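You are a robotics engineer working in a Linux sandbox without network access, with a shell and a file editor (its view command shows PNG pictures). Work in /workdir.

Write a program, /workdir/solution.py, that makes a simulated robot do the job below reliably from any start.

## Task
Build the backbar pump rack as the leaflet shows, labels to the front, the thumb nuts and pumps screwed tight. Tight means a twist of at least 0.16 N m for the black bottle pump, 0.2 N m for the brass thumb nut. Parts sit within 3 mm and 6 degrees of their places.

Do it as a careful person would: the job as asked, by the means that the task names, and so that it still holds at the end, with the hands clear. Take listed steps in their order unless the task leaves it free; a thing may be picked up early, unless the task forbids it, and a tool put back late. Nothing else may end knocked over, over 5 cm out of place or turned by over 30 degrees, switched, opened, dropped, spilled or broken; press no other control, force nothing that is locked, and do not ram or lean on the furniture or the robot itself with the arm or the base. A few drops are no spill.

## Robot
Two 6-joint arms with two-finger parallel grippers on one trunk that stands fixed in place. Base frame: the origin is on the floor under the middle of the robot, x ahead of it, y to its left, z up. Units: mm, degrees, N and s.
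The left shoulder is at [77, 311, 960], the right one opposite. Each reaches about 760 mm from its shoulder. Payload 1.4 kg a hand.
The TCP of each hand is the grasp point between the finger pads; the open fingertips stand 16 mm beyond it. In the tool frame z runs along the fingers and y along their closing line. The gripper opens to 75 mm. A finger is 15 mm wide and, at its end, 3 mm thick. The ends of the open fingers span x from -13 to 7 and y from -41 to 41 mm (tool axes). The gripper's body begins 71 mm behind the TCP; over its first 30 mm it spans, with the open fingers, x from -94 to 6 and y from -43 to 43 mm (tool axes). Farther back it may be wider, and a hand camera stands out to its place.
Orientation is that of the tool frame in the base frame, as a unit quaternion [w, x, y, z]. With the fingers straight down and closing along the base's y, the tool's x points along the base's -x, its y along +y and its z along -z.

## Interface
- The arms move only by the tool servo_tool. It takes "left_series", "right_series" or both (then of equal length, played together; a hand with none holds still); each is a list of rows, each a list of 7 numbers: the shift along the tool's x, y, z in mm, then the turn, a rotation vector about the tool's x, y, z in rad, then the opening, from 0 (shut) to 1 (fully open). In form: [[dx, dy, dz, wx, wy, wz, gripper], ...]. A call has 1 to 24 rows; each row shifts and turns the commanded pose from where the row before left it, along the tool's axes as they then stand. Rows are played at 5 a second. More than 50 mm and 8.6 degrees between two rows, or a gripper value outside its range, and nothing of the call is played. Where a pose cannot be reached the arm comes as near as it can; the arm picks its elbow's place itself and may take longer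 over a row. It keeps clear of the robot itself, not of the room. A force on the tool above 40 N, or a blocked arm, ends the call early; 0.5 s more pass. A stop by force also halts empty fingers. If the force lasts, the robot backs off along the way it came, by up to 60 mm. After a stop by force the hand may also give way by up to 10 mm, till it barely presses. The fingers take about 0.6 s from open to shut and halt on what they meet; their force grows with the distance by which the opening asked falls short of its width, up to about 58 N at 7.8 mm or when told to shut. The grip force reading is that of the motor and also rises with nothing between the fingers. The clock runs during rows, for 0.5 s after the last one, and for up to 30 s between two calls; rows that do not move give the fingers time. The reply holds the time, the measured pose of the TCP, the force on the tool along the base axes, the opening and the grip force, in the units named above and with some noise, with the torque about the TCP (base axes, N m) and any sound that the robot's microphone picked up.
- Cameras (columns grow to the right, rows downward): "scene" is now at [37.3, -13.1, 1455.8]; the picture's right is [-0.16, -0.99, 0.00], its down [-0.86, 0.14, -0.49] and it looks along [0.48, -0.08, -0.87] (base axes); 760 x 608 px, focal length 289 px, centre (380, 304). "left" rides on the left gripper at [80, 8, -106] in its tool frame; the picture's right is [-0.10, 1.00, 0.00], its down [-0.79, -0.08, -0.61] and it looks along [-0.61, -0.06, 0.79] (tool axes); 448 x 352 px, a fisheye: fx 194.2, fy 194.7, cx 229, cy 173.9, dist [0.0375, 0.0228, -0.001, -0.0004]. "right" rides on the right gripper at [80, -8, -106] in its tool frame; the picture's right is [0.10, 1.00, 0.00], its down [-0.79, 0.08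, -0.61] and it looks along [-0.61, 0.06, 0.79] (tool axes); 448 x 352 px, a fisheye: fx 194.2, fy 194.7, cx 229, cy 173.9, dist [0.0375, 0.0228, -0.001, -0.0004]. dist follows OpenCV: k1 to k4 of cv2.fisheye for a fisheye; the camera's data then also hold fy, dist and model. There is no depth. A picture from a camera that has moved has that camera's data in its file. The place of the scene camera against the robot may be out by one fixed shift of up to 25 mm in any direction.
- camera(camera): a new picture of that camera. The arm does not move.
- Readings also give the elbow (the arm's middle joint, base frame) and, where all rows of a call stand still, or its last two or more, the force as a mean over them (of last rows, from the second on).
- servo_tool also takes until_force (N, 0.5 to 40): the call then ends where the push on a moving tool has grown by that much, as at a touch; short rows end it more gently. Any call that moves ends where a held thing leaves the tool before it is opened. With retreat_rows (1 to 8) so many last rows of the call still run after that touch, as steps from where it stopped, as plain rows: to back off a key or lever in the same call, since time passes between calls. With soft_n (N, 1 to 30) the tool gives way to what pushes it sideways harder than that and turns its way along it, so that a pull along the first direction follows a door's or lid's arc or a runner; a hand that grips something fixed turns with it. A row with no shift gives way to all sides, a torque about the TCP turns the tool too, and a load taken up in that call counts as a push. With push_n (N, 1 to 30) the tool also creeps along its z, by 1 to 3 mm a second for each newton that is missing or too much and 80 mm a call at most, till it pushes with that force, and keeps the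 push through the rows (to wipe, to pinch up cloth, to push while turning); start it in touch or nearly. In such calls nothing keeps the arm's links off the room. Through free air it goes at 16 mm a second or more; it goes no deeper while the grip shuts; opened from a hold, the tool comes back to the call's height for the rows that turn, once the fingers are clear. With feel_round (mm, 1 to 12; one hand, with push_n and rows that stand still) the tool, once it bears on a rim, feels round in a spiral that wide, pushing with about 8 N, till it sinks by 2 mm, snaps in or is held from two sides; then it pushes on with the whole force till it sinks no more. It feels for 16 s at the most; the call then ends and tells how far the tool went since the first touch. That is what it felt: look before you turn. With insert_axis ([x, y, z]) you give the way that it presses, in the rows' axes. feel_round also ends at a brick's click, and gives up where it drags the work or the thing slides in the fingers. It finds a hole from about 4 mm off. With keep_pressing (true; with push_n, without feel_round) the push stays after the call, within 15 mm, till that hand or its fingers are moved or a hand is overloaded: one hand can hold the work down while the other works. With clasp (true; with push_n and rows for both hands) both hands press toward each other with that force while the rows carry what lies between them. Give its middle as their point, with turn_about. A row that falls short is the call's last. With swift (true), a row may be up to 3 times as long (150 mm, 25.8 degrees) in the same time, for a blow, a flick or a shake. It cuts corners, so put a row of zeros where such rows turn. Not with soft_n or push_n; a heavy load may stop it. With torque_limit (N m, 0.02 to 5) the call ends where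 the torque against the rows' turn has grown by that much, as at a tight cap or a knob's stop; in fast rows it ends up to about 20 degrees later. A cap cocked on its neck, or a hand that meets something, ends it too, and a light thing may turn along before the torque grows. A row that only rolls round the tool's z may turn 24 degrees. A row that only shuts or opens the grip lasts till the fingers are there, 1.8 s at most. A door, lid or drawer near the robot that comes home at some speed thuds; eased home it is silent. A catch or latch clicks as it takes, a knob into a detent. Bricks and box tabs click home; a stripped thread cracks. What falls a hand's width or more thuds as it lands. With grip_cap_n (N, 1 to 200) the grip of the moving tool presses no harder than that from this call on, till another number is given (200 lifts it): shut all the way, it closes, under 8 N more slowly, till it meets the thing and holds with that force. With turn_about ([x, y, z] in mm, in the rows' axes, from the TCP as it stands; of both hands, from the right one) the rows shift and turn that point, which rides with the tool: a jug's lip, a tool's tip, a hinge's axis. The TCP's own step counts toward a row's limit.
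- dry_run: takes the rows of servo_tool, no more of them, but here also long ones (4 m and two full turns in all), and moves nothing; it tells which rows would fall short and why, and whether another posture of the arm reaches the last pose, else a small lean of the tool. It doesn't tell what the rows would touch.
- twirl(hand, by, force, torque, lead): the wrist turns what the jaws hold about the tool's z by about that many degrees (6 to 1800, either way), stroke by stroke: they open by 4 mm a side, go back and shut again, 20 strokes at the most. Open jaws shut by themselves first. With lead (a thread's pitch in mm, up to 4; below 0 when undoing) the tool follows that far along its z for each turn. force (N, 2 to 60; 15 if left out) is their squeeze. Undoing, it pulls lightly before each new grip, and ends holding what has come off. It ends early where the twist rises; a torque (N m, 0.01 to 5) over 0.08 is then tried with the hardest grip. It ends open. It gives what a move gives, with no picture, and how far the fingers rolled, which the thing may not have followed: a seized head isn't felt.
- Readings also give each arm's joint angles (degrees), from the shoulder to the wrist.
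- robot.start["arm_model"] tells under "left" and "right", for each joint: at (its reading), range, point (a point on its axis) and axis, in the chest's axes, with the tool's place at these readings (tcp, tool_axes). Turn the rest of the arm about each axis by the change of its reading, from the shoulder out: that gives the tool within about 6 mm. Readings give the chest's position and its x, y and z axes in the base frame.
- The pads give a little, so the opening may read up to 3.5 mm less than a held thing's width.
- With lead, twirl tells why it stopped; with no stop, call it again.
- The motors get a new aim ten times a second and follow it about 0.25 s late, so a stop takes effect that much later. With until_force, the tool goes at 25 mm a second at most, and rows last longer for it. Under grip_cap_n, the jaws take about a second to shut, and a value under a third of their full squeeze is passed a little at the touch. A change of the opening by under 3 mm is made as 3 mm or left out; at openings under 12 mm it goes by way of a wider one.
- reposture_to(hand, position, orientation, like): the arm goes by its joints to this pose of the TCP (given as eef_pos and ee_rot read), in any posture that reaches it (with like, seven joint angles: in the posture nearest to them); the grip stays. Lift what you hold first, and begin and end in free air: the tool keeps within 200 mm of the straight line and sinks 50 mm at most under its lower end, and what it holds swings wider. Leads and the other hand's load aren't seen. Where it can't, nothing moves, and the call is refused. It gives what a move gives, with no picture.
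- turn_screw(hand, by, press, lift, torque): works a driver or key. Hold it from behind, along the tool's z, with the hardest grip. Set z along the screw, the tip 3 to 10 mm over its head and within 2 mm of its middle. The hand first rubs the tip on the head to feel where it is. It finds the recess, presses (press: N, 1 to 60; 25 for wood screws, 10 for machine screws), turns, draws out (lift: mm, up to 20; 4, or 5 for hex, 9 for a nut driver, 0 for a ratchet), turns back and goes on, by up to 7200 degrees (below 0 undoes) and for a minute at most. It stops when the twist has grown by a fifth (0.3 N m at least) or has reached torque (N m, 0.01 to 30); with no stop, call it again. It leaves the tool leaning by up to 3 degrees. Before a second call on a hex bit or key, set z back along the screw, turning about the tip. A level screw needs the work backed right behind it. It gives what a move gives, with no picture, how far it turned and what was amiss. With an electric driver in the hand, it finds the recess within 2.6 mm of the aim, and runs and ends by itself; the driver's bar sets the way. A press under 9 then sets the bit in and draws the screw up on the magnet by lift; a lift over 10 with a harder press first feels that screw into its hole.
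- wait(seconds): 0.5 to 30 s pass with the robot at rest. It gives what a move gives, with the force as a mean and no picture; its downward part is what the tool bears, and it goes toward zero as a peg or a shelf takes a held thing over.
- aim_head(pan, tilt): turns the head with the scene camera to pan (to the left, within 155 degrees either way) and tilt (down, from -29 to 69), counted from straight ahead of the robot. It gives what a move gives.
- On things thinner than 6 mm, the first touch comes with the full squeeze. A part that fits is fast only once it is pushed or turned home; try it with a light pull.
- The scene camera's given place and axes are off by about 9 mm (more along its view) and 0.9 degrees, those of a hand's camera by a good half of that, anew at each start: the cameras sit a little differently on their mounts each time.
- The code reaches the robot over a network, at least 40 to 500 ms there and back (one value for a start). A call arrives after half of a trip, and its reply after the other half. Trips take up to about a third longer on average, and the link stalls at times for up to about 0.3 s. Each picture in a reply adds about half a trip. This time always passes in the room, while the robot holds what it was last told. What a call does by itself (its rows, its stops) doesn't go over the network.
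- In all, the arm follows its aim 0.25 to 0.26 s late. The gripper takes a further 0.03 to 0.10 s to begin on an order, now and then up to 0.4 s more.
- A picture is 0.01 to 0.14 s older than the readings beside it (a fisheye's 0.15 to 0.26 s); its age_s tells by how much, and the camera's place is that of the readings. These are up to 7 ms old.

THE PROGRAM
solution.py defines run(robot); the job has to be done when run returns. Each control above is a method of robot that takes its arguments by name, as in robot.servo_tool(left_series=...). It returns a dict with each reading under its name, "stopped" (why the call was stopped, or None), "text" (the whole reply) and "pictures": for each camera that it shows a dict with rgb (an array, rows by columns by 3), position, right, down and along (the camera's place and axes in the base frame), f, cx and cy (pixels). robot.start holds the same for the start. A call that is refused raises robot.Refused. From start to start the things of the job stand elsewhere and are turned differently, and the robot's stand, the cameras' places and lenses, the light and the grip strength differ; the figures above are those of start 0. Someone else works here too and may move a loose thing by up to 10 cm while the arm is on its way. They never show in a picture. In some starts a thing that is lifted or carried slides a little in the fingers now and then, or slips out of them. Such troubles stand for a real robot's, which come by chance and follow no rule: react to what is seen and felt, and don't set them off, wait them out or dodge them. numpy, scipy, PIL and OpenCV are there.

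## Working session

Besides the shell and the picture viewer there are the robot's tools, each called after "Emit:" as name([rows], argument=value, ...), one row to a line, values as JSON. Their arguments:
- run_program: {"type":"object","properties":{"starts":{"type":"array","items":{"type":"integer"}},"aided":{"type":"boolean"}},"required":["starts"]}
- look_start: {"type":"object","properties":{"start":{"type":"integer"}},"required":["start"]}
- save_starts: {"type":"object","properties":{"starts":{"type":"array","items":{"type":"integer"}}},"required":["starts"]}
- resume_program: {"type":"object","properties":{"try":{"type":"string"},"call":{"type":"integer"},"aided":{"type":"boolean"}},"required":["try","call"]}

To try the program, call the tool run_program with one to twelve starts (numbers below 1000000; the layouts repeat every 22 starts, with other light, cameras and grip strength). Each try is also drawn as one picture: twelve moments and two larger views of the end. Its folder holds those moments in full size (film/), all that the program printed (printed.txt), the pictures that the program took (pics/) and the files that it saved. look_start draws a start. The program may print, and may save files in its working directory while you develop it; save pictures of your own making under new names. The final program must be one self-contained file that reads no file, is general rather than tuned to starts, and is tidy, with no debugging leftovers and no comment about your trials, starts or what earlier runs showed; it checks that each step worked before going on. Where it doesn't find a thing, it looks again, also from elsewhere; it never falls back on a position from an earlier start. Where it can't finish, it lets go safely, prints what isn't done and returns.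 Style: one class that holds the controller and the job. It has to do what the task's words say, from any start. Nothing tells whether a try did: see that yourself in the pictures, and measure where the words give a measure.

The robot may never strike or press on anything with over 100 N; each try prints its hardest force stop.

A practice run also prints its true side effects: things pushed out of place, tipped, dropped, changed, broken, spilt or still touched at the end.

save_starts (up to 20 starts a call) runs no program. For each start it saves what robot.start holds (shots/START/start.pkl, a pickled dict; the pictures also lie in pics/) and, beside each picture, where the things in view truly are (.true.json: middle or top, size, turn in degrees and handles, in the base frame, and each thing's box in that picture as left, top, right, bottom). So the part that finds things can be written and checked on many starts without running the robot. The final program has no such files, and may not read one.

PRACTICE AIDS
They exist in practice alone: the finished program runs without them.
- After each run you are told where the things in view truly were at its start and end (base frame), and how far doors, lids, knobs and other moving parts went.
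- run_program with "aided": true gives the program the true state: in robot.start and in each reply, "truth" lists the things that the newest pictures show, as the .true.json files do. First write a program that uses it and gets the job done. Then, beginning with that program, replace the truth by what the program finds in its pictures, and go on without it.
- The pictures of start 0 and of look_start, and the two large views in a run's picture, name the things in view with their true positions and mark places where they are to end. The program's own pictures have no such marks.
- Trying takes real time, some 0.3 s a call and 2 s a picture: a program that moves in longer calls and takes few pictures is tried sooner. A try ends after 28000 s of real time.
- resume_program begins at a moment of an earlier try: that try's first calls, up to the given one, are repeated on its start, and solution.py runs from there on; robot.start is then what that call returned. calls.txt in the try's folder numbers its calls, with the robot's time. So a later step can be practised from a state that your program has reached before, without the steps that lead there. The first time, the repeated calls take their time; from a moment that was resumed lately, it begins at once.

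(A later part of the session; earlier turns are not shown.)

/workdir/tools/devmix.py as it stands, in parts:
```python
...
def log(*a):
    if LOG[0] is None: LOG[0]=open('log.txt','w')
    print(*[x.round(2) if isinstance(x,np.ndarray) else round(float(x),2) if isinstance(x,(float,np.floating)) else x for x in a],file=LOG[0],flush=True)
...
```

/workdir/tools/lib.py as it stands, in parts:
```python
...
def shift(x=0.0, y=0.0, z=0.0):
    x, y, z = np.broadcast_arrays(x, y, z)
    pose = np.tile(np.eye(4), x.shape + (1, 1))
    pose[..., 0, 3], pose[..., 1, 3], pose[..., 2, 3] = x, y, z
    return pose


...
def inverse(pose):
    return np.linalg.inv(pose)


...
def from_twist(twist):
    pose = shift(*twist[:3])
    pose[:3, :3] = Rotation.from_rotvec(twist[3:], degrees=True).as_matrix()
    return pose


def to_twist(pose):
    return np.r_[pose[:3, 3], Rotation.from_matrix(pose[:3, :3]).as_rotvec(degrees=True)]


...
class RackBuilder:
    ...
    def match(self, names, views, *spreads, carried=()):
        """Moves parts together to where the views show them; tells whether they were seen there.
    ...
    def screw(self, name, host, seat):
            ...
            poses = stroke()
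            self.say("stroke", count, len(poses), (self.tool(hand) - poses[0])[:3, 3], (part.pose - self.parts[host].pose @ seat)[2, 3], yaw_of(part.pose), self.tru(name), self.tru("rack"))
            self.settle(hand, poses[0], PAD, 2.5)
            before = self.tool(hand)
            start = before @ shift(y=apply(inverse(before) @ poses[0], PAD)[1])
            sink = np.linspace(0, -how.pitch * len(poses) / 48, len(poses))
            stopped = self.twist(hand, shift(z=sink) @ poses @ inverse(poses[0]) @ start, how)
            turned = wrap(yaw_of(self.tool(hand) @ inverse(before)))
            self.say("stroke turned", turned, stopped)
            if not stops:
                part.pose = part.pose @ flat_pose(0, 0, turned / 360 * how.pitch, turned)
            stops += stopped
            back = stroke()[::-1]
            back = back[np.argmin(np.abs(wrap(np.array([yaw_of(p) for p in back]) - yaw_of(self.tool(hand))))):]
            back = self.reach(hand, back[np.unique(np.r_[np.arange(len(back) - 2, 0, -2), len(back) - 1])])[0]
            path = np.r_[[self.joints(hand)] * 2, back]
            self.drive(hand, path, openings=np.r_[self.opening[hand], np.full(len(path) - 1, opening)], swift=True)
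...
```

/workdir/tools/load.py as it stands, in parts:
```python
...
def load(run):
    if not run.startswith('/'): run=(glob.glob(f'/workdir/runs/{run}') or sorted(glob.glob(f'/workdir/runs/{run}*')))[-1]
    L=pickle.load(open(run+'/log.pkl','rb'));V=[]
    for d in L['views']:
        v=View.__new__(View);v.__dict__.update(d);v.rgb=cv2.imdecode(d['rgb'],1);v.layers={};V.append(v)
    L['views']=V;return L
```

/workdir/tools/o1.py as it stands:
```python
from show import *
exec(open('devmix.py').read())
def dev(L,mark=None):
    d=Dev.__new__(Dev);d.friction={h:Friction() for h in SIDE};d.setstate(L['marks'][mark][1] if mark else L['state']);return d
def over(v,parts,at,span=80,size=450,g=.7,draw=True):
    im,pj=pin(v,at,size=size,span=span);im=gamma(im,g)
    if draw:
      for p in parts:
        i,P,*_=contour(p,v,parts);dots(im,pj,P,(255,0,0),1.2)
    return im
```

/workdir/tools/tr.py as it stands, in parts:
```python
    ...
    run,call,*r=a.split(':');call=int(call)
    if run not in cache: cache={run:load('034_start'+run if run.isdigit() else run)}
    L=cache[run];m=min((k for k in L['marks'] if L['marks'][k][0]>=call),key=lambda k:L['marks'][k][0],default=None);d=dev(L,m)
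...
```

```bash
cd /workdir && cat > tools/sk.py <<'EOF'
"""sk.py RUN_start from to : one line per stroke"""
import sys,re
f,a,b=sys.argv[1],int(sys.argv[2]),int(sys.argv[3])
f='034_start'+f if f.isdigit() else f
out='';n=0
for l in open(f'/workdir/runs/{f}/log.txt'):
    m=re.match(r'(\d+) \d+ (.*)',l)
    if m: n=int(m[1]);t=re.sub(r'\s+',' ',m[2])
    else: t=l.strip()
    if not a<=n<=b: continue
    t=re.sub(r'(\d\.\d)\d+',r'\1',t) if not t.startswith('turned') else t
    if t.startswith('stroke turned'): out+=' | T '+t[14:].replace('False','').replace('True','STOP')
    elif t.startswith('stroke'): out+=f'\n{n} '+t[7:].replace(' t0','')
    elif t.startswith('turned'):
        p=re.findall(r'\[.*?\]',t);out+=' | '+p[2].replace(',','')+p[3].replace(',','')+t.split(']')[-1]
    elif re.match('sweep|TROUBLE|DONE|FAILED|plan|entered',t): out+=f'\n{n} '+t[:90]
print(out)
EOF
python3 tools/sk.py 4 380 860
```

```text
380 19 18 [ 0.1 0.6 -0.1] -0.0 142.1 <562 -58 859 y-62> <521 65 801 y-91> | [0.03 0.08 0.22][-4.9 -7.6 0.6] 24.4 | T -126.8 
382 20 18 [-0.5 0.1 -0.0] -0.3 15.3 <562 -58 859 y-63> <521 65 801 y-91> | T -11.9 STOP
386 21 18 [1.9 1.3 4.5] 0.3 3.3 <562 -59 859 y-63> <520 65 801 y-91> | [0.08 0.13 0.51][-4.9 -8.6 0.2] 24.4 | T -126.6 
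390 22 18 [-1.9 0.9 0.4] 0.2 3.3 <562 -59 859 y-64> <520 65 801 y-91> | [0.09 0.04 0.52][-6.1 -8.5 1.1] 24.4 | T -126.9 
393 23 18 [ 1.8 -0.5 0.4] 0.3 3.3 <562 -59 859 y-65> <520 65 801 y-91> | T -14.0 STOP
397 DONE nut 2 [ 0.1  -0.0  0.4  -0.   -0.0  3.7] <562 -59 859 y-65 t0> <520 65 801 y-91 t0>
398 plan pump 3 left [ 6.4 8.2 39.3 59.5] -7.1 50.0 32.0
451 entered 1 [-2.4 -0.8 -4.1]
455 sweep left 15 22.5 45.0
458 0 10 [0.9 0.4 3.9] 7.3 -45.7 <559 -4 839 y-136> <520 65 801 y-91> | [-0.01 -0.12 0.08][-8.4 2.9 -0.2] 30.2 | T -67.6 
462 1 15 [ 0.7 -0.3 2.4] 6.3 -103.8 <564 -2 839 y167> <520 65 801 y-91> | [-0.01 -0.07 0.1][-3.0 0.7 0.0] 30.4 | T -104.5 
465 2 15 [ 0.3 -1.0 3.2] 5.4 157.1 <568 -10 838 y68> <520 65 801 y-91> | [0.01 -0.13 0.06][1.7 -2.1 0.2] 31.0 | T -104.8 
469 3 3 [-2.0 0.0 -1.1] 5.0 54.2 <559 -13 837 y-32> <520 65 801 y-91> | [-0.06 -0.01 0.08][-4.1 -0.1 0.4] 30.4 | T -15.1 
472 4 15 [ 2.1 -0.6 0.2] 4.5 37.9 <559 -12 837 y-37> <520 65 801 y-91> | [-0.06 -0.14 0.1][-7.5 2.0 -0.2] 31.0 | T -104.8 
475 5 8 [ 0.2 0.7 -1.8] 4.1 -59.3 <558 -3 836 y-139> <520 65 801 y-91> | [0.05 0.09 0.08][-2.9 0.0 1.2] 30.7 | T -52.4 
478 6 3 [-1.6 -4.5 1.2] 3.5 -98.8 <563 -2 836 y174> <520 65 801 y-91> | [-0.94 0.41 0.08][2.3 0.5 -1.1] 38.9 | T -13.1 
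489 7 3 [-1.7 -6.4 -0.6] 3.6 -100.3 <563 -2 836 y172> <520 65 801 y-91> | [-0.64 0.57 0.06][8.3 -3.5 1.9] 43.5 | T -13.4 
498 8 15 [-0.6 -2.5 -0.5] 3.4 -112.0 <565 -2 836 y159> <520 65 801 y-91> | [-0.01 -0.11 0.1][-9.2 2.3 -0.1] 30.4 | T -104.7 
502 9 15 [-1.8 -0.8 -2.6] 2.7 149.5 <568 -11 835 y60> <520 65 801 y-91> | [-0.01 -0.1 0.05][-5.9 2.7 -0.1] 31.0 | T -104.8 
506 10 3 [-0.5 -4.5 0.5] 2.0 53.6 <559 -13 834 y-35> <520 65 801 y-91> | [0.42 -0.24 0.12][9.4 -7.1 -0.9] 38.0 | T -15.5 
516 11 15 [-0.8 -2.2 -1.2] 1.8 39.4 <559 -12 834 y-41> <520 65 801 y-91> | [-0.04 -0.13 0.1][-7.8 2.1 0.0] 31.0 | T -104.6 
520 12 7 [ 0.1 0.8 -0.2] 1.0 -60.9 <559 -3 833 y-140> <520 65 801 y-91> | [-0.05 -0.04 0.07][-10.2 3.4 -0.6] 30.4 | T -44.9 
523 13 3 [-1.2 -5.0 -0.3] 0.6 -97.0 <563 -2 833 y175> <520 65 801 y-91> | [-0.15 0.23 0.14][3.7 -0.7 0.0] 30.7 | T -14.9 
534 14 15 [ 1.1 -1.8 -0.3 ] 0.8 -111.5 <561 -1 833 y-164> <520 65 801 y-91> | [-0.27 1.09 0.08][-5.4 -0.6 -0.6] 39.7 | T -102.8 
537 15 14 [-0.2 -1.9 -0.8 ] 0.1 145.8 <569 -7 832 y95> <520 65 801 y-91> | [0.01 -0.05 0.12][-6.8 2.5 -0.1] 31.0 | T -97.2 
540 16 15 [ 0.3 -1.5 -0.1] -0.1 48.0 <564 -13 831 y14> <520 65 801 y-91> | T -16.3 STOP
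544 17 15 [ 0.7 -1.7 4.2] 0.0 32.1 <562 -14 831 y0> <520 65 801 y-91> | T -7.8 STOP
549 DONE pump 3 [ 0.0 -0.2 -0.2  0.6  1.1 31.8] <561 -14 831 y-14 t0> <562 -8 809 y-91 t0>
550 plan pump 1 left [ 8.0 9.3 67.4 70.8] 0.3 50.0 32.0
602 entered 1 [-2.4 2.3 -3.7]
606 sweep left 18 37.5 40.0
609 0 11 [ 3.3 -0.8 6.8] 7.2 -45.3 <559 69 839 y-136> <520 65 801 y-91> | [0.06 0.25 0.05][-2.6 0.0 1.3] 30.4 | T -75.1 
614 TROUBLE the pump 1 is not on its thread
656 sweep left 18 37.5 40.0
660 0 18 [ 0.9 -1.4 0.3] 7.2 -116.8 <562 70 839 y-166> <520 65 801 y-91> | T -94.2 STOP
665 1 15 [-0.2 1.6 -1.0] 6.2 150.5 <569 65 838 y101> <520 65 801 y-91> | [-0.05 -0.09 0.1][-9.9 0.8 -0.1] 30.7 | T -104.8 
668 2 18 [-0.3 -0.1 1.8] 5.4 43.3 <563 58 837 y-4> <520 65 801 y-91> | T -10.0 STOP
672 3 18 [ 0.8 -0.6 1.4] 5.1 23.2 <561 59 837 y-24> <520 65 801 y-91> | [0.05 -0.13 0.08][-1.8 0.7 -0.3] 31.3 | T -127.2 
675 4 18 [-0.7 0.3 0.4] 4.2 -104.3 <560 70 836 y-146> <520 65 801 y-91> | T -99.4 STOP
679 5 16 [-0.4 -0.3 -1.7] 3.3 158.1 <568 67 835 y117> <520 65 801 y-91> | [0.03 0.01 0.07][5.6 -0.5 -0.4] 30.7 | T -112.6 
682 6 18 [-0.1 0.9 0.9] 2.6 48.4 <564 59 834 y12> <520 65 801 y-91> | T -91.6 STOP
686 7 12 [-2.3 0.1 -4.4] 1.5 -37.0 <558 64 834 y-89> <520 65 801 y-91> | [0.1 -0.06 0.11][-2.9 -0.2 1.7] 30.4 | T -82.5 
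690 TROUBLE the rack is not where it was
731 sweep left 18 37.5 40.0
734 0 12 [ 1.8 -2.7 3.0] 1.1 -32.4 <562 70 833 y-165> <520 65 801 y-91> | T -64.7 STOP
740 1 5 [ 0.8 -4.0 1.9] 0.4 -90.8 <566 69 832 y142> <520 65 801 y-91> | T -13.8 STOP
752 DONE pump 1 [  -0.2   -0.1    0.1    0.0    0.0 -100.6] <569 65 832 y103 t0> <563 64 809 y
753 plan pump 2 left [ 7.9 8.7 65.7 86.4] 7.7 45.0 32.0
806 entered 1 [-3.1 -4.2 -4.1]
810 sweep left 14 7.5 40.0
813 0 10 [ 4.8 -0.8 6.7] 6.9 -48.2 <560 142 839 y-139> <520 65 801 y-90> | [-0.01 -0.07 0.07][-8.7 -0.6 -0.5] 30.4 | T -67.4 
818 1 3 [-0.3 2.5 2.5] 6.3 -111.5 <566 142 839 y158> <520 65 801 y-90> | [0.0 -0.01 0.06][-9.4 -0.2 -1.9] 30.7 | T -14.9 
822 2 14 [ 3.6 -2.4 4.5 ] 6.3 -121.8 <567 142 839 y150> <520 65 801 y-90> | [0.04 -0.03 0.11][-10.1 0.0 -2.2] 30.7 | T -97.6 
826 3 14 [ 1.6 -0.2 2.8] 5.2 142.4 <568 133 838 y47> <520 65 801 y-90> | [0.0 0.04 0.09][3.2 0.0 -0.1] 30.7 | T -97.5 
831 4 3 [1.1 1.3 2.8] 4.6 44.9 <559 133 837 y-45> <520 65 801 y-90> | [0.03 -0.07 0.08][-2.5 -0.5 -0.5] 30.7 | T -15.0 
835 5 14 [ 2.8 -0.7 3.8 ] 4.7 37.0 <559 132 837 y-40> <520 65 801 y-90> | [0.02 -0.07 0.08][-10.9 -0.7 -0.2] 31.0 | T -97.6 
839 6 9 [-1.4 0.2 -1.9] 4.0 -58.3 <560 142 836 y-148> <520 65 801 y-90> | [-0.02 -0.04 0.08][-10.5 0.0 0.0] 30.7 | T -60.1 
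842 7 3 [-0.6 1.6 1.2] 3.4 -117.2 <566 142 836 y152> <520 65 801 y-90> | [-0.1 -0.05 0.07][-9.4 -0.8 -0.4] 30.4 | T -15.2 
845 8 14 [ 4.6 -3.3 5.8] 3.1 -129.1 <566 142 836 y153> <520 65 801 y-90> | [0.0 -0.07 0.06][-9.2 -0.7 -1.3] 30.7 | T -97.4 
849 9 14 [ 0.2 -0.3 -0.4] 2.5 138.2 <568 133 835 y49> <520 65 801 y-90> | [0.09 -0.03 0.1][-2.7 -1.0 2.0] 31.0 | T -97.8 
852 TROUBLE the rack is not where it was
```

```bash
cd /workdir/tools && cat > mv.py <<'EOF'
"""mv.py RUN_start : when things truly moved"""
import pickle,sys,numpy as np
for s in sys.argv[1:]:
    f='034_start'+s if s.isdigit() else s
    L=pickle.load(open(f'/workdir/runs/{f}/log.pkl','rb'));last={};out=[]
    for v in L['views']:
        for t in v['truth'] or []:
            n=t['name']
            if not any(k in n for k in('pump rack','holder','rest','stand','leaflet')): continue
            p=np.r_[t['centre'],t['yaw']]
            if n in last and np.abs(p-last[n][1]).max()>2.5: out.append(f"{n.split()[-1]} {last[n][2]}-{v['call']} {(p-last[n][1]).astype(int)}");last[n]=[0,p,0]
            last.setdefault(n,[0,p,0])[2]=v['call']
    print(s,'; '.join(out))
EOF
python3 mv.py 0 1 2 4 7 9 10 12 13 16 18 21
```

```text
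0 
1 rack 774-792 [-3  0  0  0]; rack 810-815 [20  9  0 -9]
2 rack 845-848 [-64  56  14 -30]; holder 743-856 [-58  16   0 -30]; rack 848-860 [-15   8 -14   0]
4 rack 336-343 [-3  1  0  0]; rack 927-932 [-4  1  0 -2]; rack 932-936 [-53  77   0 -43]
7 rack 988-996 [ 3 -2  0  1]
9 
10 
12 rack 564-568 [  7  46   0 -15]; holder 527-581 [-5  1  0 -2]; rack 613-616 [-9 11  0 -7]; holder 613-616 [-4  1  0 -2]; rack 661-666 [-7  9  0 -5]; holder 661-666 [-15   4   0  -4]; rack 766-771 [-8 16  0 -8]; holder 766-771 [-21   6   0   4]; rack 999-1010 [-6  7  0  3]
13 rack 1031-1034 [-3 -1  0 -1]
16 
18 
21 rack 434-442 [-3 -1  0 -1]
```

```bash
cd /workdir && python3 tools/sk.py 2 825 852; python3 tools/sk.py 4 915 940; python3 tools/sk.py 12 470 775 | cut -c1-150; python3 tools/sk.py 1 800 816; awk '$1>=845 && $1<=850' runs/034_start2/log.txt | cut -c1-200
```

```text
826 10 13 [-1.0 -3.4 1.1] 1.3 15.3 <559 84 834 y-59> <522 15 801 y-90> | [-0.04 -0.09 0.1][-9.0 -2.7 0.5] 30.7 | T -90.6 
830 11 8 [1.8 3.5 0.5] 0.6 -65.1 <561 92 833 y-149> <522 15 801 y-90> | [-0.04 -0.02 0.04][2.4 -1.2 -0.4] 30.9 | T -52.3 
834 12 13 [-0.8 -2.8 1.2] 0.3 -113.3 <565 93 833 y170> <522 15 801 y-90> | T -71.5 STOP
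839 13 13 [ 0.2 -0.8 1.6] -0.3 175.3 <571 89 832 y99> <522 15 801 y-90> | [0.03 -0.04 0.07][-7.6 -1.7 0.6] 30.4 | T -90.1 
842 14 13 [-0.1 -0.1 0.4] -0.8 173.5 <566 82 831 y21> <522 15 801 y-90> | [-0.07 -0.07 0.1][-9.0 -3.4 0.4] 30.7 | T -90.2 
845 15 13 [0.8 0.2 0.0] -1.3 175.3 <560 83 831 y-50> <522 15 801 y-90> | [0.58 -1.06 1.2][-17.1 -0.3 2.6] 33.5 | T -88.7 
848 TROUBLE the rack is not where it was
850 TROUBLE something holds the left arm up
 | [-0.61 0.27 0.11][-3.8 1.4 -0.2] 43.2 | T -13.3 
917 4 14 [1.2 0.2 0.2] 0.8 -125.6 <567 141 832 y144> <520 65 801 y-90> | [0.01 -0.11 0.11][-8.3 -2.2 0.1] 30.4 | T -97.5 
920 5 14 [-0.2 -2.4 0.7] -0.0 136.1 <568 133 832 y46> <520 65 801 y-90> | [-0.01 -0.14 0.08][-9.1 -1.4 -0.2] 30.7 | T -97.5 
924 6 3 [-1.5 0.6 -0.6 ] -0.5 44.1 <559 133 831 y-46> <520 65 801 y-90> | [0.04 -0.04 0.1][-8.7 -0.6 -0.5] 30.2 | T -15.1 
927 7 14 [ 1.2 -1.7 1.9] -0.6 34.1 <559 133 831 y-50> <520 65 801 y-90> | T -44.3 STOP
932 8 14 [2.3 0.4 1.1] -1.2 -2.3 <556 137 830 y-93> <517 67 801 y-92> | [0.42 -0.98 1.04][-13.1 1.1 0.2] 32.8 | T -95.5 
936 TROUBLE the rack is not where it was

476 entered 0 [-3.5 2.0 -4.2]
480 sweep right 19 105.0 65.0
486 TROUBLE the pump 2 is not on its thread
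528 sweep right 19 105.0 65.0
532 0 19 [-1.5 1.4 -3.7] 6.1 -72.3 <513 -1 839 y-165> <473 65 801 y-90> | [0.01 -0.19 0.07][-2.9 -9.1 0.3] 30.6 | T -134.8 
536 1 12 [3. 1.3 1.4] 5.4 160.0 <521 -9 838 y72> <473 65 801 y-90> | [0.09 -0.1 0.04][-3.1 -6.8 -1.8] 31.0 | T -82.3 
540 2 18 [-0.1 1.0 4.6] 4.8 68.9 <514 -14 837 y-9> <473 65 801 y-90> | [0.12 -0.01 0.12][-3.1 -5.4 0.1] 30.8 | T -126.6 
544 3 19 [ 2.1 -0.1 0.8] 3.6 -60.6 <510 -4 836 y-122> <473 65 801 y-90> | [0.12 -0.06 0.1][-2.6 -6.5 -0.2] 30.4 | T -134.6 
547 4 13 [ 1.8 -1.3 0.8] 2.6 164.1 <521 -5 835 y116> <473 65 801 y-90> | [0.08 0.01 0.09][-4.0 -7.6 0.1] 30.6 | T -89.8 
550 5 18 [-1.6 0.5 0.9] 1.9 67.6 <519 -12 835 y38> <473 65 801 y-90> | [0.11 -0.11 0.07][-2.9 -6.8 0.1] 31.1 | T -127.3 
554 6 19 [-1.2 0.4 -0.0] 0.9 -66.8 <509 -9 834 y-80> <473 65 801 y-90> | [-0.6 0.24 0.12][2.6 -4.1 0.8] 40.7 | T -133.2 
557 7 12 [ 3.4 -0.6 -2.1] -0.0 158.8 <519 -2 833 y152> <473 65 801 y-90> | [0.07 -0.04 0.1][-4.3 -7.0 -0.9] 31.0 | T -82.4 
561 8 19 [-1.5 1.3 2.0] -0.6 78.9 <521 -10 832 y70> <473 65 801 y-90> | [0.14 0.05 0.12][-4.0 -7.2 -0.4] 30.8 | T -134.7 
564 9 19 [-1.2 0.4 2. ] -2.1 -55.9 <509 -7 831 y-90> <473 65 801 y-90> | [0.08 -0.05 0.02][-4.3 -6.1 -1.2] 0.0 | T -124.2 
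568 TROUBLE the rack is not where it was
609 sweep left 19 37.5 45.0
613 0 12 [-0.5 -0.5 -0.9] -1.5 -42.2 <499 33 831 y-132> <481 111 801 y-105> | [0.59 -1.02 1.45][-14.0 0.2 -0.8] 32.8 | T -79.2 
616 TROUBLE the rack is not where it was
658 sweep left 19 37.5 45.0
661 0 11 [14.7 -5.5 -0.2] -1.4 -51.7 <481 44 830 y-141> <472 122 801 y-112> | [0.5 -1.14 1.57][-13.9 0.8 -1.3] 31.9 | T -71.0 
666 TROUBLE the pump 2 is not on its thread
708 sweep left 19 37.5 40.0
712 0 10 [10.7 -0.6 0.2 ] -1.7 -54.5 <468 52 830 y-145> <465 131 801 y-117> | [0.17 -0.12 0.36][-4.3 0.9 13.2] 18.4 | T -64.9 
720 TROUBLE the pump 2 is not on its thread
762 sweep left 19 37.5 35.0
766 0 19 [2.5 1.4 0.2] -1.8 -121.9 <467 53 830 y-146> <465 131 801 y-117> | [0.4 -1.12 1.49][-12.2 1.6 0.4] 32.6 | T -130.5 
771 TROUBLE the rack is not where it was
771 FAILED the rack is not where it was

803 entered 2 [-3.9 -2.0 -3.9]
807 sweep left 14 -7.5 50.0
810 0 12 [ 3.4 -1.0 4.2 ] 7.0 -50.9 <508 43 839 y-135> <470 -34 801 y-89> | [-0.14 -1.1 -0.01][-24.0 10.2 11.1] 31.5 | T -77.4 
815 TROUBLE the rack is not where it was
815 TROUBLE the left arm can't reach that far
815 TROUBLE the left arm can't reach that far
815 TROUBLE the left arm can't reach that far
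815 TROUBLE the left arm can't reach that far
815 TROUBLE the left arm can't reach that far
815 FAILED the left arm can't reach that far
815 FAILED recover the left arm can't reach that far
845 1819 match rack 1 [0.56 0.79 0.53 0.44 0.76 0.41 0.39 0.58 0.57] 368.29 [ 0.07 -0.26  0.21 -0.04  0.01  0.1 ] [0.2  0.18 0.1 ]
845 1819 match purple bottle 1 [0.78] 50.98 [ 0.03  0.08  0.    0.04 -0.01  0.1 ] [0.38 0.29 0.12]
845 1819 match pump 1 1 [0.51] 52.31 [ 0.05  0.1  -0.43 -0.    0.    1.82] [0.29 0.14 0.18]
845 1819 stroke 15 13 [0.87 0.28 0.08] -1.38 175.36 <560 83 831 y-50 t0> <522 15 801 y-90 t0>
845 1819   settle 0 0.11 [-0.88 -0.3  -0.11 -0.05  0.24 -0.12] [ 0.  0.  0.  0.  0. -0.]
846 1823 turned [-4.78  9.49 -0.39] [ 0.13  1.96 -1.42 -1.44 -2.83 -0.75] [0.58, -1.06, 1.2] [-17.1, -0.3, 2.6] 33.5
846 1823 stroke turned -88.73 False
848 1826 match rack 1 [0.2  0.04 0.05 0.03 0.08 0.15 0.02 0.3  0.13] 92.87 [-0.61 -0.63  0.24 -0.03 -0.01  0.19] [0.33 0.28 0.17]
848 1826 match rack 1 [0.2  0.04 0.13 0.02 0.08 0.08 0.   0.29 0.18] 96.96 [-5.8   0.67  0.25  0.14 -0.1  -1.49] [0.49 0.29 0.22]
848 1826 TROUBLE the rack is not where it was
850 1829 TROUBLE something holds the left arm up
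```

```bash
cd /workdir/tools && grep -h "\[call" ../runs/034_start*/log.txt | sed -e 's/.*stopped: //' | cut -c1-150 | sed -e 's/[0-9]\+/N/g' | sort | uniq -c | sort -rn | head -20; cat > q1.py <<'EOF'
import pickle,sys,numpy as np
np.set_printoptions(precision=2,suppress=True,linewidth=170)
for s,ns in (('4',(383,387,391,394,928,933)),('2',(846,)),('12',(565,614,767))):
    L=pickle.load(open(f'/workdir/runs/034_start{s}/log.pkl','rb'));C={c[0]:c for c in L['calls']}
    for n in ns:
        while 'torque_limit' not in C[n][2]: n+=1
        c=C[n];h='left' if 'left_series' in c[2] else 'right';R=np.array(c[2][h+'_series'])
        p=next(C[k] for k in range(n-1,0,-1) if C[k][1]!='camera')
        print(s,n,len(R),'dt',round(c[3]['time_s']-p[3]['time_s'],1),(c[3]['stopped'] or '')[:18],p[3][h+'_wrist_torque'],c[3][h+'_wrist_torque'],'row0',R[0,:3],np.degrees(R[0,3:6]),'row1',R[1,:3],np.degrees(R[1,3:6]))
EOF
python3 q1.py
```

```text
     21 stopped in row N (right hand): the torque grew by the amount asked; the commanded pose is now the measured one ['stopped in row N (right hand): the to
     20 stopped in row N (left hand): the torque grew by the amount asked; the commanded pose is now the measured one ['stopped in row N (left hand): the torq
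     19 stopped in row N (left hand): the held thing left the tool; the commanded pose is now the measured one ['stopped in row N (left hand): the held thin
     18 stopped in row N (left hand): the torque grew by the amount asked; the commanded pose is now the measured one ['stopped in row N (left hand): the to
     16 stopped in row N (right hand): the torque grew by the amount asked; the commanded pose is now the measured one ['stopped in row N (right hand): the 
     12 None ["right hand out of reach, approached as far as the arm can: row N (row N: the arm would meet the robot's body; short by N.N mm and N.N degrees
     11 None ['stops so far: N, the hardest at N N'] ]
      4 stopped in row N (left hand): the held thing left the tool; the commanded pose is now the measured one ['stopped in row N (left hand): the held thing 
      3 stopped in row N (right hand): the held thing left the tool; the commanded pose is now the measured one ['stopped in row N (right hand): the held th
      1 stopped in row N (right hand): the held thing left the tool; the commanded pose is now the measured one ['stopped in row N (right hand): the held thin
      1 stopped in row N (left hand): the force on the tool passed its limit at N N (the readings are from after the stop); the commanded pose is now the mea
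      1 None ['heard: thud, thud, thud'] ]
      1 None ["right hand out of reach, approached as far as the arm can: row N (row N: the arm would meet the robot's body; short by N.N mm and N.N degrees)"
      1 None ["left hand out of reach, approached as far as the arm can: row N (row N: the arm can't take that pose from this posture; short by N.N mm and N.
4 383 19 dt 1.6 stopped in row 6 ( [-0.03, -0.02, -0.06] [-0.02, 0.07, -0.03] row0 [0.4 0.5 0.3] [0.11 0.03 0.12] row1 [ 0.  -0.5  0. ] [ 0.01 -0.01  0.  ]
4 388 19 dt 4.8  [-0.04, -0.03, -0.04] [0.08, 0.13, 0.51] row0 [-0. -0. -0.] [ 0.01  0.   -0.01] row1 [-3.  -2.8 -1.9] [ 0.22 -0.09 -0.4 ]
4 391 19 dt 5.2  [-0.04, -0.05, -0.07] [0.09, 0.04, 0.52] row0 [-0. -0.  0.] [ 0.01  0.   -0.01] row1 [-0.4 -2.2 -0.1] [-0.12 -0.02 -0.04]
4 394 19 dt 1.9 stopped in row 6 ( [-0.07, -0.03, -0.06] [0.01, 0.02, 0.09] row0 [-0.9 -0.  -0.4] [ 0.08 -0.03  0.07] row1 [-13.9   0.7  -5.5] [ 0.8  -0.29 -1.44]
4 929 15 dt 4.4 stopped in row 10  [-0.08, -0.02, -0.04] [0.26, 0.04, 0.1] row0 [ 0.1  0.1 -0. ] [-0.02  0.02  0.01] row1 [-6.4  2.1 -3.4] [ 0.81 -0.9  -0.11]
4 934 15 dt 3.6  [0.0, -0.02, 0.02] [0.42, -0.98, 1.04] row0 [-0.2  0.7  0.2] [-0.07 -0.   -0.05] row1 [-0.2 -0.7  1.2] [-0.1  -0.06 -0.13]
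2 846 15 dt 4.7  [-0.01, -0.03, -0.1] [0.58, -1.06, 1.2] row0 [-0.7 -0.2  0.1] [ 0.03 -0.17 -0.03] row1 [ 0.3 -0.3  0.3] [-0.1   0.01  0.03]
12 565 20 dt 7.5 stopped in row 20  [0.01, -0.01, -0.02] [-0.02, -0.09, 0.04] row0 [-1.1  0.  -0.2] [ 0.15  0.01 -0.13] row1 [-0.1 -0.9  0. ] [ 0. -0. -0.]
12 614 13 dt 3.4  [0.04, 0.04, 0.05] [0.59, -1.02, 1.45] row0 [ 2.6  1.2 -0.5] [-0.35  0.58  0.18] row1 [ 0.7  1.3 -1.1] [-0.02  0.06  0.24]
12 769 20 dt 4.5  [-0.03, 0.04, -0.06] [0.4, -1.12, 1.49] row0 [-0.9  0.7  0.7] [-0.08  0.01 -0.14] row1 [-0.6 -3.8  1.6] [-0.14 -0.11 -0.42]
```

```bash
cd /workdir && sh() { awk -v a=$2 -v b=$3 '/^[0-9]+ [0-9]+ /{n=$1} n>=a && n<=b' runs/034_start$1/log.txt | cut -c1-${4:-210}; }; sh 12 476 486; echo; sh 4 609 614;  echo; sh 2 559 564 | grep -v settle
```

```text
476 981 pulled 0.93 [-3.9, -0.8, -6.8]
476 981 entered 0 [-3.59  2.01 -4.21]
480 984 match rack 1 [0.81 0.   0.33 0.28 0.87 0.   0.12] 152.7 [ 1.47  0.43  0.27 -0.12  0.11 -0.08] [0.21 0.36 0.28]
480 984 match green bottle 1 [0.39] 5.8 [-0.39 -0.01 -0.    0.   -0.03 -0.18] [0.4 0.6 0.2]
480 984 match pump 2 1 [0.49] 65.51 [-0.53 -1.35 -2.28  0.52 -0.02 -0.4 ] [0.6  0.21 0.31]
480 984 match pump 2 1 [0.49] 66.16 [-0.91 -1.36 -2.42  0.73  0.55 -0.81] [1.   0.26 0.47]
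480 984 sweep right 19 105.0 65.0
486 1001 match rack 1 [0.52 0.46 0.02 0.09 0.73 0.11 0.28] 192.45 [-0.66 -2.06  0.28  0.05  0.09  0.56] [0.2  0.3  0.15]
486 1001 match green bottle 1 [0.09] 1.96 [-0.01 -0.01 -0.01 -0.    0.   -0.  ] [0.59 0.6  0.19]
486 1001 match pump 2 1 [0.15] 12.58 [ 0.03 -0.05  0.47 -0.    0.   -0.73] [0.3  0.25 0.28]
486 1001 TROUBLE the pump 2 is not on its thread
MARK trouble pump 1 0 call 486

609 1265 match rack 1 [0.6  0.59 0.18 0.37 0.86 0.61 0.53 0.43] 368.12 [-0.73 -0.05 -0.77 -0.01  0.09  0.05] [0.19 0.17 0.13]
609 1265 match orange bottle 1 [0.26] 16.42 [ 0.04 -0.34  0.01  0.04  0.01  0.38] [0.41 0.36 0.19]
609 1265 match pump 1 1 [0.64] 83.32 [ 0.04  0.05 -0.75 -0.   -0.    2.58] [0.26 0.14 0.14]
609 1265 stroke 0 11 [ 3.39 -0.82  6.88] 7.22 -45.38 <559 69 839 y-136 t0> <520 65 801 y-91 t0>
609 1265   settle 0 6.98 [-3.26  1.53 -6.98  0.67  0.86  7.5 ] [0.   0.57 0.   0.76 0.   0.  ]
610 1267   settle 1 4.7 [-0.8   0.32 -4.7   0.31 -0.04  7.49] [0.   0.52 0.   0.   0.   0.  ]
611 1269   settle 2 3.28 [-0.59  0.2  -3.28  0.25 -0.18  7.49] [0. 0. 0. 0. 0. 0.]
612 1272 turned [18.56 -4.99 21.98] [ 0.02  5.85 -7.14  8.34  0.07 -0.41] [0.06, 0.25, 0.05] [-2.6, 0.0, 1.3] 30.4
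612 1272 stroke turned -75.1 False
614 1275 match rack 1 [0.18 0.03 0.03 0.5  0.07 0.11 0.04 0.08] 54.91 [ 1.2   0.55  0.28  0.03  0.01 -0.03] [0.33 0.29 0.29]
614 1275 match rack 1 [0.62 0.45 0.08 0.   0.77 0.43 0.15 0.1 ] 185.98 [-8.54 -3.37 -7.26 -0.1   0.66 -0.73] [0.35 0.31 0.23]
614 1275 match orange bottle 1 [0.1] 7.39 [ 0.52  0.17  0.05 -0.02  0.11 -0.25] [0.43 0.47 0.2 ]
614 1275 match pump 1 1 [0.09] 10.87 [-0.01  0.1   1.47 -0.   -0.    1.67] [0.29 0.24 0.26]
614 1275 TROUBLE the pump 1 is not on its thread
MARK trouble pump 1 0 call 614

559 1234 match rack 1 [0.71 0.21 0.12 0.46 0.6  0.09 0.31] 200.32 [-3.51 -1.25 -1.55  0.09  0.    0.23] [0.15 0.35 0.15]
559 1234 match green bottle 1 [0.45] 15.65 [ 0.03  0.02 -0.    0.    0.06 -0.12] [0.3  0.49 0.2 ]
559 1234 match pump 3 1 [0.65] 64.43 [-0.29 -0.05 -1.71  0.   -0.    9.83] [0.15 0.29 0.16]
559 1234 stroke 1 18 [0.24 1.36 4.69] 2.87 -168.61 <571 -57 835 y104 t0> <523 14 801 y-90 t0>
   [call 561 stopped: stopped in row 19 (right hand): the torque grew by the amount asked; the commanded pose is now the measured one ['stopped in row 19 (right hand): the torque grew by the amount asked; the c
562 1242 stroke turned -124.94 True
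564 1245 match rack 1 [0.34 0.03 0.   0.01 0.2  0.25 0.02] 89.68 [ 2.35  0.14 -0.41  0.03 -0.05 -0.06] [0.4  0.63 0.25]
564 1245 match rack 1 [0.48 0.04 0.02 0.03 0.13 0.27 0.06] 143.36 [5.89 9.46 1.9  0.02 0.01 0.25] [0.39 0.41 0.27]
564 1245 match green bottle 1 [0.1] 4.29 [ 0.28  0.08 -0.   -0.01  0.05  0.04] [0.38 0.58 0.2 ]
564 1245 match pump 3 1 [0.07] 7.32 [-0.02  0.01  0.24 -0.   -0.   -8.33] [0.29 0.28 0.43]
564 1245 TROUBLE the pump 3 is not on its thread
MARK trouble pump 1 1 call 564
```

```bash
cd /workdir && grep -B2 -A1 "left the tool" runs/034_start*/log.txt | grep -vE "^--" | sed -e 's/runs.034_start//' -e 's/.log.txt//' | grep -E "left the tool|stroke|touched|closed" | cut -c1-120 | grep -A1 "left the" | grep -v '^--' | sed -e 's/stopped: stopped in//' -e 's/the held thing.*//' | paste - - | cut -c1-150
```

```text
1:   [call 261  row 15 (left hand): 	1-359 825 stroke 16 19 [-0.76  0.88 -0.54] 0.43 -5.84 <514 -159 859 y-115 t0> <472 -35 801 y-90 t0>
1:   [call 360  row 16 (right hand): 	1-363 833 stroke 17 19 [-1.48  0.83  0.66] 0.45 -5.84 <514 -159 859 y-128 t0> <472 -36 801 y-90 t0>
1:   [call 364  row 11 (right hand): 	10-698 1377 stroke 18 15 [-0.5  -0.6  -0.87] -0.08 135.25 <567 38 859 y5 t0> <524 -85 801 y-90 t0>
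10:   [call 699  row 15 (left hand): 	12-290 559 stroke 16 19 [-0.31 -0.15 -0.65] 1.04 113.72 <517 188 859 y140 t0> <474 65 801 y-90 t0>
12:   [call 291  row 15 (left hand): 	12-296 576 stroke 18 19 [-0.24  0.33  0.08] 1.15 -113.26 <517 188 859 y138 t0> <474 65 801 y-90 t0>
12:   [call 297  row 14 (left hand): 	12-308 610 stroke 22 19 [ 0.03 -0.1   0.11] 1.19 -0.95 <517 188 859 y29 t0> <474 65 801 y-90 t0>
12:   [call 309  row 17 (left hand): 	12-312 620 stroke 23 19 [ 0.14  0.85 -0.52] 1.2 -0.95 <516 189 859 y30 t0> <474 65 801 y-90 t0>
12:   [call 313  row 12 (left hand): 	12-316 627 stroke 24 19 [-0.74  0.28  0.09] 1.28 -0.96 <516 189 859 y30 t0> <474 65 801 y-90 t0>
12:   [call 317  row 15 (left hand): 	12-564 1169 stroke 9 19 [-1.21  0.44  2.  ] -2.13 -55.93 <509 -7 831 y-90 t0> <473 65 801 y-90 t0>
12:   [call 565  row 20 (right hand): 	16-883 1571 stroke 16 19 [ 0.79  0.5  -0.41] 0.86 109.65 <515 189 859 y32 t0> <473 66 801 y-89 t0>
16:   [call 884  row 9 (left hand): 	16-886 1577 stroke 17 19 [ 0.72 -0.39  1.42] 0.73 64.56 <515 189 859 y31 t0> <473 66 801 y-89 t0>
16:   [call 887  row 9 (left hand): 	16-890 1585 stroke 18 19 [-0.49 -0.12  0.19] 0.8 14.55 <515 189 859 y31 t0> <473 66 801 y-89 t0>
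16:   [call 891  row 13 (left hand): 	16-899 1607 stroke 21 19 [-0.73  0.73 -0.93] 0.83 133.31 <515 189 859 y27 t0> <473 66 801 y-89 t0>
16:   [call 900  row 11 (left hand): 	16:   [call 949  row 15 (left hand): 
16-951 1704 stroke 1 19 [ 0.8   1.25 -0.19] 0.34 36.62 <515 189 859 y27 t0> <473 66 801 y-89 t0>	16:   [call 952  row 10 (left hand): 
16-954 1710 stroke 2 19 [-0.1   0.95 -0.17] 0.18 -19.75 <514 190 859 y26 t0> <473 66 801 y-89 t0>	16:   [call 955  row 11 (left hand): 
16-958 1717 stroke 3 19 [0.64 0.72 0.37] 0.65 -79.39 <514 190 859 y26 t0> <473 66 801 y-89 t0>	16:   [call 959  row 9 (left hand): 
16-961 1724 stroke 4 19 [-0.34  0.05  0.37] 0.52 -126.31 <514 190 859 y26 t0> <473 66 801 y-89 t0>	16:   [call 962  row 11 (left hand): 
16-964 1732 stroke 5 19 [-0.34 -0.85 -0.8 ] 0.34 169.99 <514 190 859 y26 t0> <473 66 801 y-89 t0>	16:   [call 965  row 13 (left hand): 
16-968 1741 stroke 6 19 [ 0.46  0.5  -0.56] 0.68 89.12 <514 190 859 y25 t0> <473 66 801 y-89 t0>	16:   [call 969  row 11 (left hand): 
16-971 1748 stroke 7 19 [-0.02 -0.38 -1.32] 0.51 27.36 <514 190 859 y25 t0> <473 66 801 y-89 t0>	16:   [call 972  row 10 (left hand): 
16-974 1754 stroke 8 19 [ 0.48 -0.4   1.91] 0.36 -26.76 <514 190 859 y25 t0> <473 66 801 y-89 t0>	16:   [call 975  row 9 (left hand): 
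16-982 1765 stroke 10 19 [-0.18  0.47 -0.91] 0.97 -79.12 <514 190 859 y24 t0> <473 66 801 y-89 t0>	16:   [call 983  row 11 (left hand): 
21-378 801 stroke 22 16 [0.31 0.88 0.59] 0.69 33.06 <566 39 859 y93 t0> <523 -85 801 y-90 t0>	21:   [call 379  row 15 (left hand): 
7-551 971 stroke 19 16 [0.6  0.22 1.83] 0.45 44.26 <617 188 859 y-39 t0> <574 65 801 y-90 t0>	7:   [call 552  row 13 (left hand): 
9-558 1025 closed 23.6 54.7	9:   [call 561  row 1 (right hand): 
9:562 1029 TROUBLE the right arm stopped in row 1 (right hand): 	
```

```bash
cd /workdir/tools && cat > q2.py <<'EOF'
from o1 import *
s,a,b=sys.argv[1],int(sys.argv[2]),int(sys.argv[3])
L=pickle.load(open(f'/workdir/runs/{"034_start"+s if s.isdigit() else s}/log.pkl','rb'));C={c[0]:c for c in L['calls']};D={d[0]:d for d in L['drives']}
print('zeros',L['state'][0]['zeros'])
for n in range(a,b+1):
    c=C[n]
    if c[1]=='camera': print(n,'camera');continue
    h=c[2].get('hand') or ('left' if 'left_series' in c[2] else 'right');r=c[3]
    q=np.delete(r[h+'_joint angles'],2)
    print(n,c[1][:5],len(c[2].get(h+'_series',[])),r['time_s'],'q',q,'trail',D[n][3].round(1) if n in D else '','F',r[h+'_ft_force'],'gap',r[h+'_opening'],(r['stopped'] or '')[:50])
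EOF
python3 q2.py 4 606 614; python3 q2.py 12 480 486; python3 q2.py 2 557 564
```

```text
zeros {'left': array([ 0.02,  0.42,  0.06,  1.95,  1.11, -0.34]), 'right': array([ 0.9 ,  0.2 , -0.24, -2.45,  1.24,  2.26])}
606 camera
607 servo 7 1262.8 q [25.6 30.7 85.9 19.9 91.1  3.5] trail [ 0.1  0.9 -0.8  0.6  0.4  0.5] F [-3.0, 1.6, -0.6] gap 65.8 
608 servo 8 1265.0 q [25.  36.9 82.1 17.3 90.2  3.4] trail [-0.1  0.8 -0.8 -0.2 -0.2 -0.1] F [-4.6, 1.9, -0.3] gap 65.8 
609 camera
610 servo 6 1267.0 q [25.2 37.1 81.8 18.4 90.3  3.4] trail [-0.2  0.9  0.   0.4 -0.  -0. ] F [2.6, -0.8, 1.0] gap 65.8 
611 servo 6 1268.8 q [25.1 37.3 81.9 18.4 90.3  3.4] trail [ 0.1  1.  -0.4  0.1  0.2  0.1] F [2.5, -0.3, 1.0] gap 65.8 
612 servo 12 1271.9 q [ 16.6  66.7  20.9  75.2  48.5 -76.6] trail [ 0.   5.8 -7.1  8.3  0.1 -0.4] F [-2.6, 0.0, 1.3] gap 30.4 
613 servo 11 1275.0 q [ 32.3  57.2  41.7  60.1 128.3  65.2] trail [ 0.4  1.2  0.3  1.7 -2.   1.1] F [-6.1, 3.9, -1.5] gap 66.4 
614 camera
zeros {'left': array([ 0.2 ,  0.6 , -0.5 , -1.87, -2.38,  2.46]), 'right': array([-0.3 , -0.  ,  0.16,  0.29,  0.68, -2.3 ])}
480 camera
481 servo 24 990.0 q [-52.6   0.6  86.1  80.3  89.3  -6.2] trail  F [3.2, 3.5, 2.9] gap 48.1 
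482 servo 3 991.2 q [-60.3  -1.6  88.3  82.2  92.6  -2.2] trail [-0.1 -0.6  0.3  0.3  0.3  0.2] F [0.4, 1.0, 0.0] gap 48.1 
483 servo 24 996.7 q [ -2.7  48.9  47.5  77.1  39.3 -65.8] trail  F [-9.3, 1.6, -1.6] gap 66.1 
484 servo 8 998.9 q [ 14.8  65.7  34.8  77.4  24.1 -87.1] trail [ 0.3  1.8 -2.   0.8 -0.8 -0.5] F [2.3, -0.1, 0.3] gap 66.1 
485 servo 7 1000.8 q [ 18.   62.5  45.3  64.   23.7 -78.8] trail [ 0.3 -0.7 -0.8  0.6  0.4  0.1] F [11.0, 0.4, -1.1] gap 66.1 
486 camera
zeros {'left': array([ 0.74,  0.32, -0.28, -0.03,  0.6 ,  3.19]), 'right': array([-0.01, -0.08,  0.03,  3.26,  1.29, -0.74])}
557 servo 20 1230.9 q [ 40.   51.9  65.6  35.5 149.8  64.3] trail [ 0.4  0.5 -1.   0.7  1.2  0.3] F [-4.9, -7.6, -0.8] gap 30.4 
558 servo 10 1233.9 q [ 12.9  40.2  90.8  -1.2  35.3 -36.6] trail [-0.2  0.9 -0.8  0.7 -0.5 -0.4] F [-5.5, -0.1, 0.1] gap 65.5 
559 camera
560 servo 6 1236.1 q [ 13.   40.1  90.7   0.1  35.4 -38.1] trail [-0.1  0.9  0.1  0.3 -0.1 -0.3] F [-1.3, -0.2, -0.3] gap 65.5 
561 servo 19 1240.9 q [ 40.5  70.7  24.2  73.6 153.3  91.7] trail  F [-3.2, -4.7, 0.2] gap 30.7 stopped in row 19 (right hand): the torque grew by
562 repos 0 1241.8 q [ 40.4  70.7  27.   73.5 153.1  91.3] trail  F [-4.5, -6.9, -0.3] gap 30.7 
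563 servo 12 1245.3 q [ 11.   61.5  46.3  58.3  23.3 -79.5] trail [-0.1  1.7 -1.5  1.7 -0.6 -0.3] F [-10.8, 1.1, -0.2] gap 65.8 
564 camera
```

```bash
cd /workdir/tools && ls ../runs/034_start12/pics | head -5; ls ../runs/034_start12/pics | wc -l; ls ../runs/034_start12/pics | grep -E "48[0-9]"; cat ../runs/034_start12/pics/$(ls ../runs/034_start12/pics | grep json | sed -n 40p); grep -nE "^ *48[3-6]\b" ../runs/034_start12/calls.txt | cut -c1-300
```

```text
000_left.json
000_left.png
000_right.json
000_right.png
000_scene.json
524
480_right.json
480_right.png
488_right.json
488_right.png
{"position": [291.0, 292.0, 907.2], "right": [-0.9854, 0.1137, 0.1267], "down": [0.152, 0.2518, 0.9558], "along": [0.0768, 0.9611, -0.2654], "f": 194.2, "cx": 229.0, "cy": 173.9, "fy": 194.7, "dist": [0.0375, 0.0228, -0.001, -0.0004], "model": "fisheye", "age_s": 0.22}483:483 996.7 s servo_tool
484:484 998.9 s servo_tool
485:485 1000.8 s servo_tool
486:486 1000.9 s camera
```

```bash
cd /workdir/tools && cat > q3.py <<'EOF'
from o1 import *
import json,os
out=[]
for s in (0,1,2,4,7,9,10,12,13,16,18,21):
    run=f'/workdir/runs/034_start{s}';L=pickle.load(open(run+'/log.pkl','rb'));C={c[0]:c for c in L['calls']}
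    fs=sorted((f for f in os.listdir(run+'/pics') if f.endswith('.json') and 'scene' not in f and 'true' not in f and not f.startswith('000')),key=lambda f:int(f.split('_')[0]))
    V=L['views'];print(s,len(fs),len(V),fs[:3],fs[-2:],[v['call'] for v in V[:3]],V[-1]['call'])
    break
EOF
python3 q3.py; ls ../runs/034_start12/pics | grep json | tr '\n' ' ' | cut -c1-600
```

```text
0 154 154 ['008_left.json', '011_left.json', '013_left.json'] ['754_right.json', '759_right.json'] [7, 9, 11] 701
000_left.json 000_right.json 000_scene.json 006_scene.json 008_left.json 011_left.json 013_left.json 016_left.json 018_left.json 021_left.json 023_left.json 026_left.json 028_left.json 032_right.json 035_right.json 037_right.json 040_right.json 042_right.json 045_right.json 047_right.json 050_right.json 052_right.json 057_left.json 059_left.json 062_left.json 065_left.json 073_left.json 075_left.json 080_left.json 094_left.json 098_left.json 1005_left.json 100_left.json 1016_left.json 1026_left.json 1037_left.json 103_left.json 1049_left.json 1065_left.json 106_left.json 1076_left.json 1079_le
```

```bash
cd /workdir/tools && cat > q3.py <<'EOF'
from o1 import *
import json,os
out=[]
def P(j):
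    l,_,r=np.linalg.svd(np.array([j['right'],j['down'],j['along']],float).T);p=shift(*j['position']);p[:3,:3]=l@r;return p
for s in (0,1,2,4,7,9,10,12,13,16,18,21):
    run=f'/workdir/runs/034_start{s}';L=pickle.load(open(run+'/log.pkl','rb'));C={c[0]:c for c in L['calls']}
    fs=sorted((f for f in os.listdir(run+'/pics') if f.endswith('.json') and 'scene' not in f and 'true' not in f and not f.startswith('000')),key=lambda f:int(f.split('_')[0]))
    V=L['views'];assert len(fs)==len(V);rows={'left':[],'right':[]}
    for f,v in zip(fs,V):
        h=v['hand'];n=v['call'];r=next(C[k][3] for k in range(n,0,-1) if C[k][1]!='camera')
        T=shift(*r[h+'_eef_pos']);T[:3,:3]=Rotation.from_quat(r[h+'_ee_rot'],scalar_first=True).as_matrix()
        rows[h].append((n,to_twist(inverse(T)@P(json.load(open(run+'/pics/'+f)))),np.delete(r[h+'_joint angles'],2)))
    for h in rows:
        M=from_twist(np.median([r[1] for r in rows[h]],0));E=np.array([to_twist(inverse(M)@from_twist(r[1])) for r in rows[h]])
        big=[(r[0],e.round(1),r[2]) for r,e in zip(rows[h],E) if np.linalg.norm(e[:3])>2.5]
        print(s,h,len(E),'sd',E.std(0),'p90',np.percentile(np.linalg.norm(E[:,:3],axis=1),90).round(2))
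        for b in big[:6]: print('     ',*b)
EOF
python3 q3.py
```

```text
0 left 107 sd [0.59 0.38 0.43 0.07 0.06 0.06] p90 1.22
0 right 47 sd [0.4  0.25 0.36 0.07 0.05 0.06] p90 0.77
1 left 88 sd [0.98 0.57 0.5  0.05 0.06 0.13] p90 1.66
      815 [ 4.5  3.5 -2.2  0.2 -0.   1.1] [ 19.1  74.6  13.3  84.1  40.7 -96.3]
1 right 86 sd [0.42 0.34 0.45 0.06 0.07 0.07] p90 1.02
2 left 180 sd [0.47 0.48 0.86 0.07 0.07 0.08] p90 1.64
      79 [-1.5  2.   2.4  0.1  0.1 -0.1] [11.3 35.  74.2 70.  99.4 83.4]
      196 [-1.1  0.2 -2.3  0.1  0.   0.2] [ 55.4  67.5  54.2  19.5  53.2 -39.2]
      424 [-1.6  1.3  1.5  0.  -0.1  0.1] [ 0.5 23.  84.3 70.5 99.3 72.2]
2 right 146 sd [0.77 0.49 0.46 0.09 0.07 0.12] p90 1.23
      270 [ 0.5  1.7  2.   0.  -0.   0.4] [-16.5  17.7 125.6  33.1  98.6  89.7]
      564 [ 5.3 -3.7 -1.6  0.1 -0.2  1.2] [ 11.   61.5  46.3  58.3  23.3 -79.5]
4 left 219 sd [0.5  0.51 0.68 0.1  0.07 0.08] p90 1.44
      407 [ 1.6  1.5  1.4  0.1 -0.1 -0. ] [ -8.4  23.   83.7  72.8  79.  -97. ]
      614 [ 1.3 -4.5 -2.6  0.8 -0.1  0.8] [ 32.3  57.2  41.7  60.1 128.3  65.2]
      690 [-0.5  2.3  1.7 -0.5  0.  -0.1] [ 27.9  41.5  78.8  21.  101.7  17. ]
4 right 109 sd [0.34 0.26 0.35 0.07 0.05 0.06] p90 0.79
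7 left 186 sd [0.58 0.47 0.43 0.06 0.06 0.07] p90 1.26
7 right 151 sd [0.46 0.38 0.3  0.07 0.07 0.08] p90 0.89
9 left 139 sd [0.64 0.38 0.54 0.07 0.06 0.06] p90 1.26
9 right 165 sd [0.46 0.33 0.28 0.06 0.06 0.05] p90 0.89
10 left 138 sd [0.45 0.45 0.86 0.07 0.07 0.07] p90 1.65
10 right 153 sd [0.62 0.35 0.64 0.09 0.07 0.06] p90 1.4
12 left 154 sd [0.65 0.35 0.35 0.05 0.06 0.05] p90 1.16
12 right 104 sd [0.35 0.29 0.31 0.06 0.06 0.05] p90 0.81
13 left 156 sd [0.82 0.47 0.58 0.06 0.06 0.05] p90 1.77
13 right 104 sd [0.54 0.36 0.34 0.06 0.06 0.06] p90 1.1
16 left 153 sd [0.67 0.36 0.7  0.07 0.06 0.07] p90 1.52
      49 [ 2.6 -0.1  0.9 -0.1  0.   0.1] [-16.6  49.8  48.5  80.2 100.9  84.6]
16 right 53 sd [0.48 0.34 0.31 0.07 0.06 0.07] p90 1.0
18 left 108 sd [0.35 0.38 0.52 0.06 0.07 0.08] p90 1.06
18 right 165 sd [0.33 0.27 0.32 0.06 0.06 0.07] p90 0.79
21 left 38 sd [0.27 0.4  0.58 0.07 0.08 0.07] p90 1.1
21 right 78 sd [0.38 0.25 0.42 0.09 0.06 0.05] p90 0.97
```

```bash
cd /workdir/tools && rm -f ../v/a.png; python3 tr.py 12:486 12:480 0:573 1:815
```

```text
(no output)
```

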